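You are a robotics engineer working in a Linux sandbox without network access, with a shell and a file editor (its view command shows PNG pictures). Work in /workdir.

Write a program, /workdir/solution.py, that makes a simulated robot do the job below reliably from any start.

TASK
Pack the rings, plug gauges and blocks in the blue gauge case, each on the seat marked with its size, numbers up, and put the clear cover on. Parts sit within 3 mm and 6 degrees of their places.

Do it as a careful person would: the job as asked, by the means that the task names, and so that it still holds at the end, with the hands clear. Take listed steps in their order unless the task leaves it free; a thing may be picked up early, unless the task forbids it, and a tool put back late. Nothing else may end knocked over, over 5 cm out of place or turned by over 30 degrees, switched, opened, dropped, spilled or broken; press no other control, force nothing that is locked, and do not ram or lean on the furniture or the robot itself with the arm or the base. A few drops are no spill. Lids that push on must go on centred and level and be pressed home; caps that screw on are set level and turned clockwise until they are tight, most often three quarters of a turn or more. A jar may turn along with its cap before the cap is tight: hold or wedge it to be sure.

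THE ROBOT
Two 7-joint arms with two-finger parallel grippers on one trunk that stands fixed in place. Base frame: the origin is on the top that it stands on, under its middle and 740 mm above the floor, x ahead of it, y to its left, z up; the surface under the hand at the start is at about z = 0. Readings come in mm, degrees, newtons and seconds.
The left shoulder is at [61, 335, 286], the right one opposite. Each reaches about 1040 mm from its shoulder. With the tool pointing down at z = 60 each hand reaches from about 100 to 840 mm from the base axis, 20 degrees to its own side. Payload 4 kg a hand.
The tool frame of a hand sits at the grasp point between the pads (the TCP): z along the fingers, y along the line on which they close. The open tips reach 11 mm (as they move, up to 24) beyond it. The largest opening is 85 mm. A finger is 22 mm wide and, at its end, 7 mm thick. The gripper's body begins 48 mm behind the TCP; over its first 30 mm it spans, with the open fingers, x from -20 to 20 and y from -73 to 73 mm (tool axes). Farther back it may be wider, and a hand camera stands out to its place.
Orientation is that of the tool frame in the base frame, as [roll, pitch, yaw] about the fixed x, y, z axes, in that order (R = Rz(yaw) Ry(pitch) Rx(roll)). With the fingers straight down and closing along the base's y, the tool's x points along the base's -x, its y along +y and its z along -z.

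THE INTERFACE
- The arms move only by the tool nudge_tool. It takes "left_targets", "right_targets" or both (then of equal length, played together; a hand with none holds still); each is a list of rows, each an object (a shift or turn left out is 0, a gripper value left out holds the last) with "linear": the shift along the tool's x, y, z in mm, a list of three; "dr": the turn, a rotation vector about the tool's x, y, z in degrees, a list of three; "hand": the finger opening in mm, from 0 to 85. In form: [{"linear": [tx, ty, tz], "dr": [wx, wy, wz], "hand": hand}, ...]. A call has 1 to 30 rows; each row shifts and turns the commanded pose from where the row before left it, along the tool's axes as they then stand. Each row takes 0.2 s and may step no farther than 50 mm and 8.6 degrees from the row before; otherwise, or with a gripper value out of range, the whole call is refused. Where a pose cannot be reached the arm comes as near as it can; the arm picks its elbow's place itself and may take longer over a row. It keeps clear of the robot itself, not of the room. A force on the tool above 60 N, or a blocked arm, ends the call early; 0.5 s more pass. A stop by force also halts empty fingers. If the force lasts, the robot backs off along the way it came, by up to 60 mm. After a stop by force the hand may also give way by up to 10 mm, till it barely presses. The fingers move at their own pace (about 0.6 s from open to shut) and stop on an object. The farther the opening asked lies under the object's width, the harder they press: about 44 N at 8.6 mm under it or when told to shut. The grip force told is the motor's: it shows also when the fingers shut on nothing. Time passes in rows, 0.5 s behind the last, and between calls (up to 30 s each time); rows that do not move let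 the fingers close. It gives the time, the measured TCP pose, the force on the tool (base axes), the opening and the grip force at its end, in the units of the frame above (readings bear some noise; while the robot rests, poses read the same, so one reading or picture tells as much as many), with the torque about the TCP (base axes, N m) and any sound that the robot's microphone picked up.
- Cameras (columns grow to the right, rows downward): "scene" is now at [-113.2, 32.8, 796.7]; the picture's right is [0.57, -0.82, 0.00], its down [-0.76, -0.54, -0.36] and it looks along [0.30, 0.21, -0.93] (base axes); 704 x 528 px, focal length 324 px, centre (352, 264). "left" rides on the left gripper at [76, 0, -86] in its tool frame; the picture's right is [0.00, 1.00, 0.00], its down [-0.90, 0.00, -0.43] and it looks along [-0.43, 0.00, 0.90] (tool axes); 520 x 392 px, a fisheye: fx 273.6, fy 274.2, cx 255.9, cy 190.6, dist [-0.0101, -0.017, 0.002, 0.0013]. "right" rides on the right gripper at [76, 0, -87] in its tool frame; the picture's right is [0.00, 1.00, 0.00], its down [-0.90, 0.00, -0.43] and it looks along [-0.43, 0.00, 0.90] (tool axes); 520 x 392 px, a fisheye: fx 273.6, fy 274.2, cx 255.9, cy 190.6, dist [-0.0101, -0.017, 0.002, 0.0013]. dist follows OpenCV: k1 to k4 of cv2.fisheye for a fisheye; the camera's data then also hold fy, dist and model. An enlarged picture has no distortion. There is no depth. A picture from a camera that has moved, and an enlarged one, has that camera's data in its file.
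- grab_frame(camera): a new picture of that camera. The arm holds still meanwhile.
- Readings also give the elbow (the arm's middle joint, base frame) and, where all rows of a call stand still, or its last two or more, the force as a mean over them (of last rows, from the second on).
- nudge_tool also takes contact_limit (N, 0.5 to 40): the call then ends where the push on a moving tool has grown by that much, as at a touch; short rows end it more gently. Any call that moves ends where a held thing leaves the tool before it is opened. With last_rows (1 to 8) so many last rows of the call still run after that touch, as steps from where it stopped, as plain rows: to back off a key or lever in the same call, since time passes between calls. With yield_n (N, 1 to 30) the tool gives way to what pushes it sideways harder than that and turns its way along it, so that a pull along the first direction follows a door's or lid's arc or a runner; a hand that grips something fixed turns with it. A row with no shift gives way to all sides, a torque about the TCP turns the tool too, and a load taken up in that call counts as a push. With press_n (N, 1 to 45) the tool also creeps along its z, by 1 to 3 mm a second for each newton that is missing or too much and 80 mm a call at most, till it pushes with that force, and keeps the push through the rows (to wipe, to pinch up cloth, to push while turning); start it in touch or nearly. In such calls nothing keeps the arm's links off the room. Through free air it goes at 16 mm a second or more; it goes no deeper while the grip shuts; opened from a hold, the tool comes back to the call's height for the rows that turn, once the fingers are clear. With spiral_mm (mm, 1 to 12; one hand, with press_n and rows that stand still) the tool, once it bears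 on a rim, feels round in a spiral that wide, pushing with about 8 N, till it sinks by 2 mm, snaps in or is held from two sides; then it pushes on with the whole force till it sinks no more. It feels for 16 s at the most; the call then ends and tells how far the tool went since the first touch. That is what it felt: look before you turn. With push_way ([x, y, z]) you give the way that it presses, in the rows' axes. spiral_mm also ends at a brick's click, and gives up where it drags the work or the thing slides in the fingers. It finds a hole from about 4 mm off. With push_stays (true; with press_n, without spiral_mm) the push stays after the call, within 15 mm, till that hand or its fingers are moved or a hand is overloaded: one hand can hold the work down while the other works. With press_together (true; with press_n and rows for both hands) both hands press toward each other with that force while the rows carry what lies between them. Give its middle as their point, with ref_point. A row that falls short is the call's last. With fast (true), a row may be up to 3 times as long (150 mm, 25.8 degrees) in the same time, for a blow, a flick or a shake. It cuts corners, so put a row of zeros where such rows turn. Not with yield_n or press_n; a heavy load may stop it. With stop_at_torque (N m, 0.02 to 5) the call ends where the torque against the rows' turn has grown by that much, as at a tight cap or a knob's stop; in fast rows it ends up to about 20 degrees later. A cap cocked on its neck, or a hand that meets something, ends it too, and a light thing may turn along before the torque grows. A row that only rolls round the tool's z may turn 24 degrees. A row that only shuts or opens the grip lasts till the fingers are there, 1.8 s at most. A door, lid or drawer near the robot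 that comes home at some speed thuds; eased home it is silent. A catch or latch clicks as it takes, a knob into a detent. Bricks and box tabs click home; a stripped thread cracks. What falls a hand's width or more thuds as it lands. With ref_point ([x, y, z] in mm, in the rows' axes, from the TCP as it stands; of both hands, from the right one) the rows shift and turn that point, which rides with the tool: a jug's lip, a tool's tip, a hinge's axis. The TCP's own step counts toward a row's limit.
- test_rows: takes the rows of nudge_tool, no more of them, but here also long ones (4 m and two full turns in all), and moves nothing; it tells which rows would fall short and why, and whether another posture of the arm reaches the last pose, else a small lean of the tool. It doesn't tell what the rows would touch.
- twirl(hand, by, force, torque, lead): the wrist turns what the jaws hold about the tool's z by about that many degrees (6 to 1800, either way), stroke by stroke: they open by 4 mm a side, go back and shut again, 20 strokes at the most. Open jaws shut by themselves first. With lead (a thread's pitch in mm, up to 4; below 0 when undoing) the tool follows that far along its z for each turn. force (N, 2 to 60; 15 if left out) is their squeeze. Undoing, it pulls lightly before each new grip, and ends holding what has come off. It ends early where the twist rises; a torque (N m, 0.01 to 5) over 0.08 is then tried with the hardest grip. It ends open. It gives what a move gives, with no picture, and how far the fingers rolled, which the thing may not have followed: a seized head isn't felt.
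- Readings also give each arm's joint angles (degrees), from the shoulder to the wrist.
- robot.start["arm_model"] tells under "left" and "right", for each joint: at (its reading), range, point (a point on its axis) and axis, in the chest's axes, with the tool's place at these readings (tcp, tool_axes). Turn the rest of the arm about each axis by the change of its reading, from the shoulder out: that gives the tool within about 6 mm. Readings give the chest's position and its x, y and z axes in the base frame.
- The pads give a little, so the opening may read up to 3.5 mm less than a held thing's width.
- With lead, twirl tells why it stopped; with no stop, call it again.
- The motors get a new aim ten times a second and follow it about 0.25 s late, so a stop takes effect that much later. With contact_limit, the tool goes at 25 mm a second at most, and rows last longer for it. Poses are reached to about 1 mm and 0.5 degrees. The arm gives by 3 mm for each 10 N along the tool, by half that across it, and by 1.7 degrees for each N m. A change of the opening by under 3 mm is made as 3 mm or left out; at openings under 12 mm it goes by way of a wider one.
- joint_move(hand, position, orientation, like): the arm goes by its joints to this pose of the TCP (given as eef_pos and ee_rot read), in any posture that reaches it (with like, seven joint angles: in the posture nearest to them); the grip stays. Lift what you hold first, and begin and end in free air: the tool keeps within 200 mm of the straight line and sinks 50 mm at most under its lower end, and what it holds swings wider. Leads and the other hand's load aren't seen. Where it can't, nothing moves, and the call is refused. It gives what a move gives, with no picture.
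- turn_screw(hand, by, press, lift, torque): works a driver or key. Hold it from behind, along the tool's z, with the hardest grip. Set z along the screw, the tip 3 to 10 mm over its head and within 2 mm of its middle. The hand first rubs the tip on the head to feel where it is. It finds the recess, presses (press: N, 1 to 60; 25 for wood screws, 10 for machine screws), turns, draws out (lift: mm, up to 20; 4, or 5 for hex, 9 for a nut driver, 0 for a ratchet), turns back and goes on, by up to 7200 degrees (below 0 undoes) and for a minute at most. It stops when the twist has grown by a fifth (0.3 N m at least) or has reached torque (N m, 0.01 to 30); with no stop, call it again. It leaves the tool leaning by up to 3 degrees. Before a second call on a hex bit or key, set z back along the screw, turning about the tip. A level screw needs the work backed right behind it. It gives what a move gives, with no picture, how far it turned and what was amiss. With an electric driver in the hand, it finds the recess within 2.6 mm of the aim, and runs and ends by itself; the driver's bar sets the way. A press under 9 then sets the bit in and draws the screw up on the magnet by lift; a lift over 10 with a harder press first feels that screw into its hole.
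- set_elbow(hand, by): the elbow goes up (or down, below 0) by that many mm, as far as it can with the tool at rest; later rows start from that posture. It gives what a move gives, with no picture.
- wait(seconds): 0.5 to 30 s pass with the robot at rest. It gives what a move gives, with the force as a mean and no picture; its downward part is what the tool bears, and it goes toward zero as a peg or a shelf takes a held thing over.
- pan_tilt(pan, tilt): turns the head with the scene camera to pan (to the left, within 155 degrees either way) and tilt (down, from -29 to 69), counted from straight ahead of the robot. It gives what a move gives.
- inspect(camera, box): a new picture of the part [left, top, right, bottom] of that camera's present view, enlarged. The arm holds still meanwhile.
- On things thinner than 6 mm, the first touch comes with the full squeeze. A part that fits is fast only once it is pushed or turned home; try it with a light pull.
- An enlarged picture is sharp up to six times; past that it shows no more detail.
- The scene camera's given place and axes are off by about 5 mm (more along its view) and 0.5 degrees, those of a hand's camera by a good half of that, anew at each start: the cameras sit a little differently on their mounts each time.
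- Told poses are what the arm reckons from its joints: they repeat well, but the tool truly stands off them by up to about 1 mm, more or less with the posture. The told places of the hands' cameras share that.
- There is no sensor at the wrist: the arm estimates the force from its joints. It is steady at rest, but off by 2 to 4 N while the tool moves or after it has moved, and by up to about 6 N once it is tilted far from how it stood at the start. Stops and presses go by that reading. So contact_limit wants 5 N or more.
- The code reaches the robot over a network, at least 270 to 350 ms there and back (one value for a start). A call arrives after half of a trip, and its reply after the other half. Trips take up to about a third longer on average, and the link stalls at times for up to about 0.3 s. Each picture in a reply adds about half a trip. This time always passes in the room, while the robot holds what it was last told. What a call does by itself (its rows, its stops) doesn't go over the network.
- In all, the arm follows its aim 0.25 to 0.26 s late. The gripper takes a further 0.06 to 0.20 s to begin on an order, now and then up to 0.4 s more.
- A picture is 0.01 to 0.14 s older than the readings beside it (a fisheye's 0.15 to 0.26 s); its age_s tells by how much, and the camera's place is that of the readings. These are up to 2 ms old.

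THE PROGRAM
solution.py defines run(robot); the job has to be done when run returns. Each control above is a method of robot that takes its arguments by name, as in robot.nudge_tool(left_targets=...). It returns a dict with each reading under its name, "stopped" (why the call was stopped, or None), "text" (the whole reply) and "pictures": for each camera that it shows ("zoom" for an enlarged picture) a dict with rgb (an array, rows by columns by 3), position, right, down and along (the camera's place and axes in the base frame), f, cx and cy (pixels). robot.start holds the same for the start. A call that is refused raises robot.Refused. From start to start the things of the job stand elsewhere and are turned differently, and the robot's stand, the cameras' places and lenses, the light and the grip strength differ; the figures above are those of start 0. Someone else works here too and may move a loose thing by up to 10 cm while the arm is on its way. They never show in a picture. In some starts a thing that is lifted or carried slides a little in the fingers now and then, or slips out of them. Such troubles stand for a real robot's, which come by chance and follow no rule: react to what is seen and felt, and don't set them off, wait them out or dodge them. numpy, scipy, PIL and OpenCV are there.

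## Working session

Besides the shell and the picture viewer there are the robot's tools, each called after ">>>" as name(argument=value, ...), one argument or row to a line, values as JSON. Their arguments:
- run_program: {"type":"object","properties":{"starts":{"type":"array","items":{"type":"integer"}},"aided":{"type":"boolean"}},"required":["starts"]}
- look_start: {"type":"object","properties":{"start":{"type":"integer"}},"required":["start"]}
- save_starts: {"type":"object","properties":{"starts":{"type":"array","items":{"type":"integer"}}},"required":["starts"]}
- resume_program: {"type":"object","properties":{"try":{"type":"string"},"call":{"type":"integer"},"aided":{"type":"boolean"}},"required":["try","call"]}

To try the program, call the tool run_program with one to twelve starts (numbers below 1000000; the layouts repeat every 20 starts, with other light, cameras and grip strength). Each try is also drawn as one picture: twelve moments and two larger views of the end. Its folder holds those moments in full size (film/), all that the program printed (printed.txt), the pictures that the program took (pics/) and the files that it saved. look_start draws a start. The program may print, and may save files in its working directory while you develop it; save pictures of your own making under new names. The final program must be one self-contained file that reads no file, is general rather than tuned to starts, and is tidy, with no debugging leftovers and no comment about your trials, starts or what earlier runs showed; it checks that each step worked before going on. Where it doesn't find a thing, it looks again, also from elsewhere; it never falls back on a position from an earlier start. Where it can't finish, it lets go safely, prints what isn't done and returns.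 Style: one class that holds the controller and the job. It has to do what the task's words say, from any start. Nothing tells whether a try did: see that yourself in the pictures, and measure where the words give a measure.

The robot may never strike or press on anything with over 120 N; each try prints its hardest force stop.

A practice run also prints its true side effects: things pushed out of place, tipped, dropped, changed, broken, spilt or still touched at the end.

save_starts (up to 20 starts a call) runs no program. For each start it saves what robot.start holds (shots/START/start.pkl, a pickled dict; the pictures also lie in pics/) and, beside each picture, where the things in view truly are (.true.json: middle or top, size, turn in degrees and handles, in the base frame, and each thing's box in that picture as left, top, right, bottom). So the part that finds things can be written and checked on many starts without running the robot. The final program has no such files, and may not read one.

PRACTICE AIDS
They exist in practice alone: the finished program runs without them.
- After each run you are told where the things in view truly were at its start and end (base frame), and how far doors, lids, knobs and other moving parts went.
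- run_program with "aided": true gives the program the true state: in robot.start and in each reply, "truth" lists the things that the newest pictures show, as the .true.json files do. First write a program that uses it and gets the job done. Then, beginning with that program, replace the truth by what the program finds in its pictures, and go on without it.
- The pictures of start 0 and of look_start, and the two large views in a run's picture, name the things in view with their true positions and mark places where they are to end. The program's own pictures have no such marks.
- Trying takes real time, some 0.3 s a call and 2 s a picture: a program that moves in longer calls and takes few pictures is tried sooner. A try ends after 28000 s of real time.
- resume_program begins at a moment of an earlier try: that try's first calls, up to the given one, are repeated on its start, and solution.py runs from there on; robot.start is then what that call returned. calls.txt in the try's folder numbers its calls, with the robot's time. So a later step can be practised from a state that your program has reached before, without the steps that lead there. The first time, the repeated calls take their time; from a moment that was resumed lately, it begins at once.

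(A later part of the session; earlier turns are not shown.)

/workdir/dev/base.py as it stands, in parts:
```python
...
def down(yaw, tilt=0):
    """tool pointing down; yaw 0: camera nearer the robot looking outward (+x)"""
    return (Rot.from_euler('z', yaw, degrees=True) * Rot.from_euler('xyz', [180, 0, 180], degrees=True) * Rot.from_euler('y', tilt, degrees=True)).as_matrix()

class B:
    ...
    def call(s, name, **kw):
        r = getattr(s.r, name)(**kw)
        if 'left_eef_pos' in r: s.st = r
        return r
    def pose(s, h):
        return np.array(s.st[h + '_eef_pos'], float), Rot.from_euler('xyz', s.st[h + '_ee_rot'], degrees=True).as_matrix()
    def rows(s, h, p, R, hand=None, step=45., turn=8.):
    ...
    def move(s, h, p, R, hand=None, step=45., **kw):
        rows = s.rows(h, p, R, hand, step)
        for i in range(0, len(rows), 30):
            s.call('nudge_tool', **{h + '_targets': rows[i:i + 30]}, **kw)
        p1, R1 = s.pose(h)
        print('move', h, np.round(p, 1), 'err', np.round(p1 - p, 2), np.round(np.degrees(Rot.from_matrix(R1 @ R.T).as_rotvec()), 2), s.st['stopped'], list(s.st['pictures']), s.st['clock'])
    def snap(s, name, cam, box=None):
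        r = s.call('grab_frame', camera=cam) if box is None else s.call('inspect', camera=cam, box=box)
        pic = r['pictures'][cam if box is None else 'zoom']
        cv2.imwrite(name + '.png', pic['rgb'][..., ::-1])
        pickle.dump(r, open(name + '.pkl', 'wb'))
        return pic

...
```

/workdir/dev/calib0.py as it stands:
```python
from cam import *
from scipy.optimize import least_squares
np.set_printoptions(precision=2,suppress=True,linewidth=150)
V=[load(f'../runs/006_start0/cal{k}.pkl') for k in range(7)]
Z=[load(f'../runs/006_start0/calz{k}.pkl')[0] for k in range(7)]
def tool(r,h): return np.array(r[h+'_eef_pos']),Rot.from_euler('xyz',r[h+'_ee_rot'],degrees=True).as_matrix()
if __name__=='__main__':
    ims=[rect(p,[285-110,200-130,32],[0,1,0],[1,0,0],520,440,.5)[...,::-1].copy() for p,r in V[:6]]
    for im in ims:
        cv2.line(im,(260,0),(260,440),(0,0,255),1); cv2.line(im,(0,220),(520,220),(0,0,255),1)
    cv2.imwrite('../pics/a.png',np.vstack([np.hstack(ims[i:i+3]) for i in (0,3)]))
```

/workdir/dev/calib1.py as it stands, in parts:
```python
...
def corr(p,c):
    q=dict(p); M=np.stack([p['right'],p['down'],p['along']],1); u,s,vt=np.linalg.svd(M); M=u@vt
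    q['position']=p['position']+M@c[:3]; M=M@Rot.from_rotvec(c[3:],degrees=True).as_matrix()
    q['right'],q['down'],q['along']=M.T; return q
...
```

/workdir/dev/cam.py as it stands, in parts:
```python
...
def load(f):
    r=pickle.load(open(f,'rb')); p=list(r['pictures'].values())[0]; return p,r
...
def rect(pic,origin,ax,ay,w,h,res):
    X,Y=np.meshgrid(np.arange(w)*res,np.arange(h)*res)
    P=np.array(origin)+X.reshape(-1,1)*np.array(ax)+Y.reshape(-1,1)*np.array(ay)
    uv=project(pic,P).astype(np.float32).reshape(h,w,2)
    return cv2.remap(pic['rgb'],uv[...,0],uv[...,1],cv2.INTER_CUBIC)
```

View /workdir/pics/a.png

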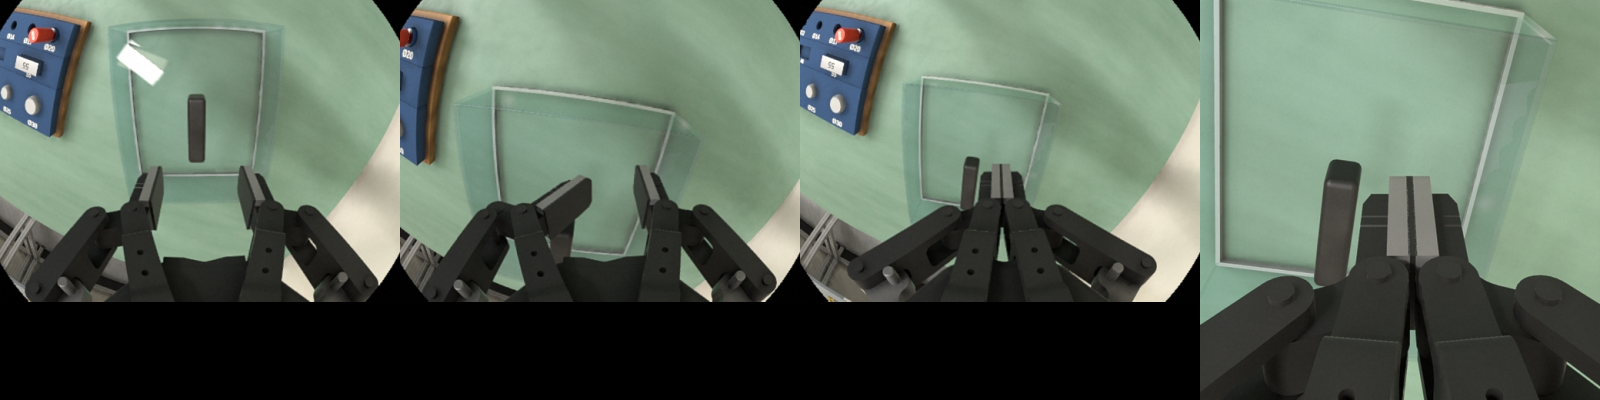

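```bash
cd /workdir && cat dev/base.py > solution.py; cat >> solution.py <<'EOF'

def eul(R): return Rot.from_matrix(R).as_euler('xyz', degrees=True).tolist()
def run(robot):
    b = B(robot)
    def jm(h, p, R, like=None):
        try: b.call('joint_move', hand=h, position=list(map(float, p)), orientation=eul(R), **(dict(like=like) if like else {}))
        except robot.Refused as e: print('refused', p, e)
    def test(h, pts):
        p0, R0 = b.pose(h); rows = []
        for p, R in pts:
            rows.append(dict(linear=(R0.T @ (np.array(p) - p0)).tolist(), dr=Rot.from_matrix(R0.T @ R).as_rotvec(degrees=True).tolist()))
            p0, R0 = np.array(p), R
        print('test', robot.test_rows(**{h + '_targets': rows})['text'])
    test('right', [([461, -103, 23], down(-100))]); test('right', [([461, -103, 23], down(100))]); test('right', [([199, -199, 60], down(45))])
    # side views of the right gripper
    jm('left', [480, 100, 330], down(-90, -60), [40, 30, 0, 90, 0, 60, 90])
    for k, (yaw, w) in enumerate([(0, 85), (-90, 85), (-90, 20)]):
        b.move('right', [480, -220, 200], down(yaw), hand=w); b.call('wait', seconds=1); b.snap(f'g{k}', 'left', [156, 40, 356, 240]); print(b.pose('right')[0], b.st['right_ee_rot'])
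    b.move('right', [480, -400, 300], down(0))
    jm('left', [449, 80, 110], down(90, -35), [40, 30, 0, 90, 0, 60, -90]); b.snap('plug', 'left', [196, 110, 316, 230])
    jm('left', [470, 300, 130], down(180, -35), [20, 30, 0, 90, 0, 60, 0]); b.snap('case', 'left', [130, 40, 390, 260])
    jm('left', [430, 340, 200], down(115, -35), [20, 30, 0, 90, 0, 60, -90]); b.snap('cov0', 'left', [100, 0, 420, 260])
    jm('left', [330, 550, 260], down(205, 0), [20, 30, 0, 90, 0, 60, 0]); b.snap('cov1', 'left', [100, 0, 420, 260])
    jm('left', [330, 550, 260], down(25, 20), [20, 30, 0, 90, 0, 60, 140]); b.snap('cov2', 'left', [100, 0, 420, 260])
    print([t for t in b.call('grab_frame', camera='left')['truth'] if t['name'] == 'dust cover'])
    jm('left', [480, 300, 250], down(0), [0, 30, 0, 90, 0, 60, 140])
    p = np.array([480, 300, 200.])
    for mode in range(3):
        p = p + [20, -10, -20]
        for i in range(5):
            if i == 0 or mode == 0: b.move('left', p, down(0))
            elif mode == 1: b.call('nudge_tool', left_targets=[{}])
            else: b.call('wait', seconds=.5)
            print(mode, np.round(b.pose('left')[0] - p, 1), end=' ')
        print()
    for i in range(8):
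        b.call('nudge_tool', left_targets=[dict(linear=[.3, 0, 0])]); print(np.round(b.pose('left')[0] - p, 1), end=' ')
EOF
sed -i "s/^        print('move'.*/        if np.abs(p1 - p).max() > 1.5: print('move', h, np.round(p, 1), 'err', np.round(p1 - p, 1), s.st['stopped'])/" solution.py
```

```text
(no output)
```

>>> run_program(
  starts=[0],
  aided=true,
)

```text
start 0: the program ran to its end; ended at 92 s after 49 calls; force stops 0; side effects: none; picture: runs/008_start0/film.png
truly, at the start (base frame, mm): setting ring middle [290.0, -169.0, 8.0], turned 73.0 degrees; setting ring middle [46.0, 181.0, 8.0], turned 161.0 degrees; setting ring middle [461.0, -103.0, 8.0], turned -1.0 degrees; plug gauge middle [199.0, -199.0, 31.0], turned 138.0 degrees; plug gauge middle [46.0, -76.0, 31.0], turned -19.0 degrees; plug gauge middle [109.0, 158.0, 31.0], turned -50.0 degrees; plug gauge middle [449.0, 170.0, 31.0], turned 165.0 degrees; length block middle [105.0, 28.0, 10.0], turned -43.0 degrees; length block middle [391.0, -162.0, 10.0], turned 174.0 degrees; dust cover middle [248.0, 513.0, 51.0], turned -155.0 degrees; gauge case middle [285.0, 200.0, 24.0], turned 90.0 degrees; plug gauge stand middle [180.0, -65.0, 11.0], turned 90.0 degrees
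truly, at the end (base frame, mm): setting ring middle [290.0, -169.0, 8.0], turned 73.0 degrees; setting ring middle [46.0, 181.0, 8.0], turned 161.0 degrees; setting ring middle [461.0, -103.0, 8.0], turned -1.0 degrees; plug gauge middle [199.0, -199.0, 31.0], turned 138.0 degrees; plug gauge middle [46.0, -76.0, 31.0], turned -19.0 degrees; plug gauge middle [109.0, 158.0, 31.0], turned -50.0 degrees; plug gauge middle [449.0, 170.0, 31.0], turned 165.0 degrees; length block middle [105.0, 28.0, 10.0], turned -43.0 degrees; length block middle [391.0, -162.0, 10.0], turned 174.0 degrees; dust cover middle [248.0, 513.0, 51.0], turned -155.0 degrees; gauge case middle [285.0, 200.0, 24.0], turned 90.0 degrees
test every row is in reach
test right hand would fall short: row 1 (row 1: joint 7 at its end (1 is at the shoulder); short by 41.0 mm and 13.0 degrees; another posture of the arm reaches the last pose)
test right hand would fall short: row 1 (row 1: joint 4 at its end (1 is at the shoulder); short by 35.0 mm and 4.0 degrees; no clear posture reaches the last pose from here; it does with the tool turned by [-15.0, 0.0, 0.0] degrees about the base axes)
[ 479.6 -220.2  200. ] [179.9, 0.1, -180.0]
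[ 480.  -219.9  199.8] [-179.9, -0.1, 89.8]
[ 480.3 -220.3  200.3] [179.8, 0.2, 90.3]
[{'name': 'dust cover', 'centre': [248.0, 513.0, 51.0], 'size': [229.0, 189.0, 102.0], 'yaw': -155.0, 'tilt': 0, 'foot_top_z': [0.0, 102.0]}]
0 [ 0.7 -0.3  0.3] 0 [-0.7  0.7  0. ] 0 [ 0.6 -0.3  0.4] 0 [ 0.1 -0.7 -0.1] 0 [-0.6  0.4 -0.3] 
1 [ 0.6 -0.2  0. ] 1 [0.2 0.  0. ] 1 [0.2 0.  0. ] 1 [0.2 0.  0. ] 1 [0.2 0.  0. ] 
2 [-0.5 -0.1 -0.4] 2 [-0.4 -0.5 -0.4] 2 [-0.4 -0.5 -0.4] 2 [-0.4 -0.5 -0.4] 2 [-0.4 -0.5 -0.4] 
[-0.4 -0.5 -0.4] [-0.4 -0.5 -0.4] [-1.   0.  -0.7] [-1.   0.4 -0.4] [-1.8 -0.4 -0.5] [-1.7 -0.3 -0.4] [-1.7 -0.3 -0.4] [-1.7 -0.3 -0.4]
```

```bash
cd /workdir; head -12 runs/008_start0/printed.txt | cut -c1-330
```

```text
test every row is in reach
test right hand would fall short: row 1 (row 1: joint 7 at its end (1 is at the shoulder); short by 41.0 mm and 13.0 degrees; another posture of the arm reaches the last pose)
test right hand would fall short: row 1 (row 1: joint 4 at its end (1 is at the shoulder); short by 35.0 mm and 4.0 degrees; no clear posture reaches the last pose from here; it does with the tool turned by [-15.0, 0.0, 0.0] degrees about the base axes)
[ 479.6 -220.2  200. ] [179.9, 0.1, -180.0]
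[ 480.  -219.9  199.8] [-179.9, -0.1, 89.8]
[ 480.3 -220.3  200.3] [179.8, 0.2, 90.3]
[{'name': 'dust cover', 'centre': [248.0, 513.0, 51.0], 'size': [229.0, 189.0, 102.0], 'yaw': -155.0, 'tilt': 0, 'foot_top_z': [0.0, 102.0]}]
0 [ 0.7 -0.3  0.3] 0 [-0.7  0.7  0. ] 0 [ 0.6 -0.3  0.4] 0 [ 0.1 -0.7 -0.1] 0 [-0.6  0.4 -0.3] 
1 [ 0.6 -0.2  0. ] 1 [0.2 0.  0. ] 1 [0.2 0.  0. ] 1 [0.2 0.  0. ] 1 [0.2 0.  0. ] 
2 [-0.5 -0.1 -0.4] 2 [-0.4 -0.5 -0.4] 2 [-0.4 -0.5 -0.4] 2 [-0.4 -0.5 -0.4] 2 [-0.4 -0.5 -0.4] 
[-0.4 -0.5 -0.4] [-0.4 -0.5 -0.4] [-1.   0.  -0.7] [-1.   0.4 -0.4] [-1.8 -0.4 -0.5] [-1.7 -0.3 -0.4] [-1.7 -0.3 -0.4] [-1.7 -0.3 -0.4] 
```

```bash
cd /workdir/dev && cat > side.py <<'EOF'
exec(open('calib1.py').read().split('pics=[v[0]')[0])
c=np.array([-2.31,2.25,-7.98,0.09,-0.06,-0.04])
def get(n):
    p=load(f'../runs/008_start0/{n}.pkl')[0]; p=dict(p); p['cx']-=.5; p['cy']-=.5; return corr(p,c)
def grid(im,res,step,x0,y0):
    im=(255*(im[...,::-1]/255)**.7).astype(np.uint8).copy(); h,w=im.shape[:2]
    for k in range(-40,40):
        x=int(round((k*step-x0)/res)); y=int(round((k*step-y0)/res)); col=(0,0,255) if k%5==0 else (0,200,200)
        cv2.line(im,(x,0),(x,h),col,1); cv2.line(im,(0,y),(w,y),col,1)
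    return im
ims=[grid(rect(get(f'g{k}'),[480-130,-220,200+210],[1,0,0],[0,0,-1],520,500,.5),.5,20,-130,-210) for k in range(3)]
p=get('plug'); a=grid(rect(p,[449-26,170,75],[1,0,0],[0,0,-1],312,500,1/6),1/6,5,-26,-75)
p=get('case'); b=grid(rect(p,[285+98,200-130,60],[0,1,0],[0,0,-1],1248,320,1/4.8),1/4.8,10,-130,-60)
b=np.pad(b,((0,180),(0,0),(0,0)))
cv2.imwrite('../pics/a.png',np.vstack([np.hstack(ims),np.hstack([a,b]),np.hstack([get(f'cov{k}')['rgb'][:430,:,::-1] for k in range(3)])]))
EOF
python3 side.py
```

```text
(no output)
```

View /workdir/pics/a.png

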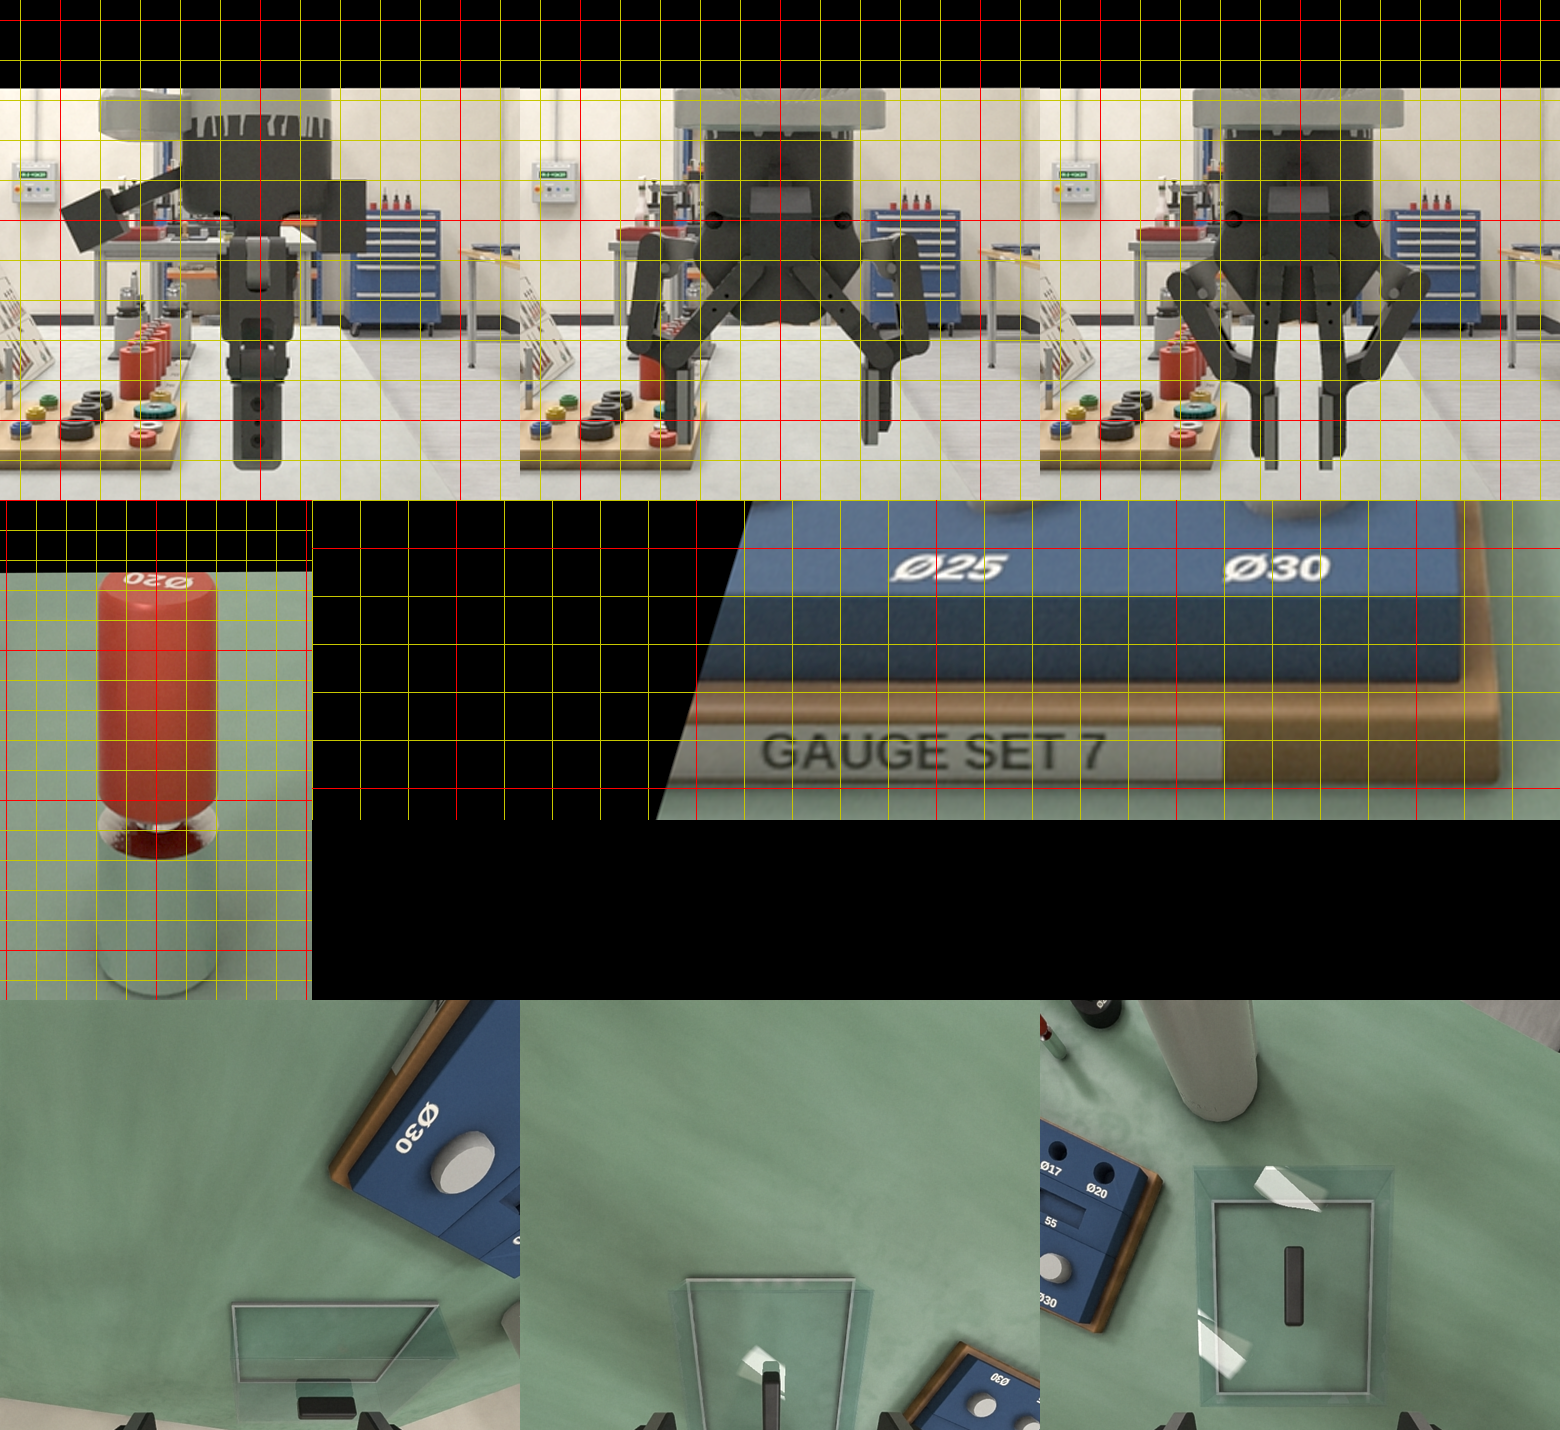

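```bash
cd /workdir/dev && cat > side2.py <<'EOF'
exec(open('side.py').read().split('ims=[grid')[0])
a=np.radians(25); ex=np.array([np.cos(a),np.sin(a),0]); ey=np.array([-np.sin(a),np.cos(a),0]); o=np.array([248,513,0.]); ez=np.array([0,0,1.])
A=grid(rect(get('cov2'),o-ex*130+ey*110+ez*2,ex,-ey,780,660,1/3),1/3,10,-130,-110)
B=grid(rect(get('cov2'),o-ex*65+ey*25+ez*102,ex,-ey,780,300,1/6),1/6,10,-65,-25)
D=grid(rect(get('cov0'),o-ex*130-ey*8+ez*120,ex,-ez,780,360,1/3),1/3,10,-130,-120)
E=grid(rect(get('cov0'),o-ex*130-ey*94+ez*100,ex,-ez,780,330,1/3),1/3,10,-130,-100)
F=grid(rect(get('case'),[285+89,200+30,45],[0,1,0],[0,0,-1],780,330,1/7.8),1/7.8,5,30,-45)
cv2.imwrite('../pics/a.png',np.vstack([np.hstack([A,np.vstack([B,D])]),np.hstack([E,F])]))
EOF
python3 side2.py
```

```text
(no output)
```

View /workdir/pics/a.png

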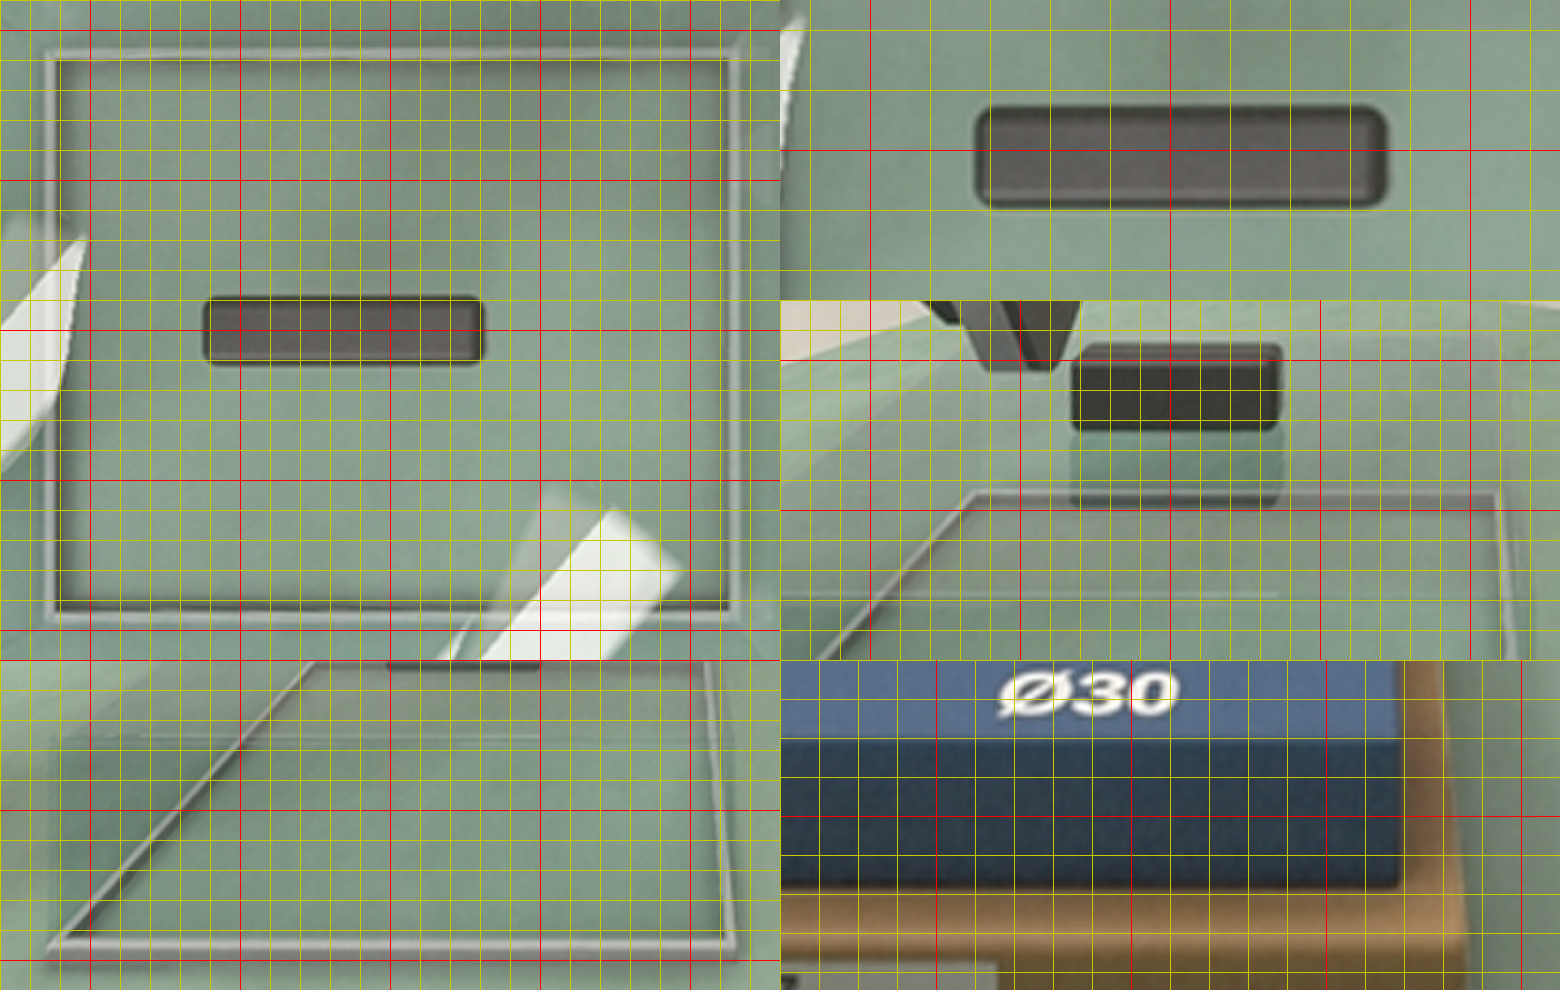

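```bash
cd /workdir/dev && cat > col.py <<'EOF'
from cam import *
import json
np.set_printoptions(precision=2,suppress=True,linewidth=170)
S={}
for s in range(20):
    d=pickle.load(open(f'../shots/{s}/start.pkl','rb'))
    for c,p in d['pictures'].items():
        im=p['rgb'].astype(float); g=(im[...,1]>im[...,0]*1.08)&(im[...,1]>im[...,2]*1.08)&(im[...,1]>50)
        t=np.median(im[g],0); S.setdefault(('table',c=='scene'),[]).append(t)
        n=im/t*[135,175,140]
        q=n[g]; S.setdefault(('spread r/g 1,99 g 1,99',c=='scene'),[]).append(np.r_[np.percentile(q[:,0]/q[:,1],[1,99]),np.percentile(q[:,1],[1,99])/175])
        if c!='scene': continue
        for T in json.load(open(f'../shots/{s}/pics/000_{c}.true.json'))['things']:
            a=np.radians(T['yaw']); e=np.array([np.cos(a),np.sin(a),0]); P=np.array(T['centre']); P[2]=T['foot_top_z'][1]
            off={'setting ring':18,'plug gauge':0,'length block':13,'gauge case':0,'plug gauge stand':0,'dust cover':0}[T['name']]
            x0,y0,x1,y1=T['box']; crop=n[y0:y1+1,x0:x1+1].reshape(-1,3)
            key={'setting ring':-crop.max(1),'plug gauge':crop[:,0]-crop[:,1],'length block':crop[:,0]/crop[:,1],'gauge case':crop[:,2]-crop[:,0],'plug gauge stand':crop[:,0]/crop[:,1]}.get(T['name'])
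            if key is None: continue
            v=np.median(crop[key>=np.percentile(key,75)],0); S.setdefault((T['name'],1),[]).append(np.r_[v[1],v[0]/v[1],v[2]/v[1]])
for k,v in S.items(): print(k,*np.percentile(v,[0,10,50,90,100],axis=0))
EOF
python3 col.py
```

```text
/workdir/dev/col.py:17: RuntimeWarning: invalid value encountered in divide
  key={'setting ring':-crop.max(1),'plug gauge':crop[:,0]-crop[:,1],'length block':crop[:,0]/crop[:,1],'gauge case':crop[:,2]-crop[:,0],'plug gauge stand':crop[:,0]/crop[:,1]}.get(T['name'])
/workdir/dev/col.py:17: RuntimeWarning: divide by zero encountered in divide
  key={'setting ring':-crop.max(1),'plug gauge':crop[:,0]-crop[:,1],'length block':crop[:,0]/crop[:,1],'gauge case':crop[:,2]-crop[:,0],'plug gauge stand':crop[:,0]/crop[:,1]}.get(T['name'])
Traceback (most recent call last):
  File "/workdir/dev/col.py", line 16, in <module>
    x0,y0,x1,y1=T['box']; crop=n[y0:y1+1,x0:x1+1].reshape(-1,3)
                ~^^^^^^^
KeyError: 'box'
```

```bash
cd /workdir/dev && sed -i "s/            a=np.radians(T\['yaw'\])/            if 'box' not in T: continue\n            a=np.radians(T['yaw'])/; s/np.percentile(v,\[0/np.nanpercentile(v,[0/" col.py && python3 col.py 2>/dev/null
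```

```text
('table', True) [101. 124. 104.] [105.8 128.9 110.7] [121.  146.5 126.5] [132.1 162.  135.9] [134. 163. 144.]
('spread r/g 1,99 g 1,99', True) [0.71 0.81 0.46 1.15] [0.72 0.82 0.56 1.18] [0.73 0.84 0.61 1.22] [0.74 0.87 0.69 1.29] [0.75 0.89 0.71 1.33]
('setting ring', 1) [13.46  0.42  0.42] [17.86  0.63  0.69] [47.02  0.81  0.82] [61.41  0.87  0.89] [83.27  0.9   0.91]
('plug gauge', 1) [38.69  1.63  0.52] [46.56  1.82  0.59] [60.84  2.53  0.68] [97.08  2.95  0.78] [123.86   3.05   0.81]
('length block', 1) [153.28   0.91   0.87] [168.89   0.92   0.88] [194.83   0.94   0.91] [289.1    0.96   0.93] [307.76   0.97   0.94]
('gauge case', 1) [85.69  0.65  1.29] [87.36  0.65  1.3 ] [89.08  0.66  1.32] [91.87  0.66  1.33] [92.9   0.67  1.35]
('plug gauge stand', 1) [206.38   0.93   0.9 ] [213.95   0.93   0.91] [222.3    0.94   0.92] [234.15   0.95   0.93] [235.     0.96   0.93]
('table', False) [110. 134. 112.] [118.8 142.8 120.9] [138.5 165.  143.5] [159.4 186.4 163.2] [187. 220. 195.]
('spread r/g 1,99 g 1,99', False) [0.7  0.78 0.29 1.09] [0.71 0.8  0.41 1.12] [0.73 0.82 0.59 1.17] [0.75 0.85 0.67 1.24] [0.75 0.89 0.72 1.3 ]
```

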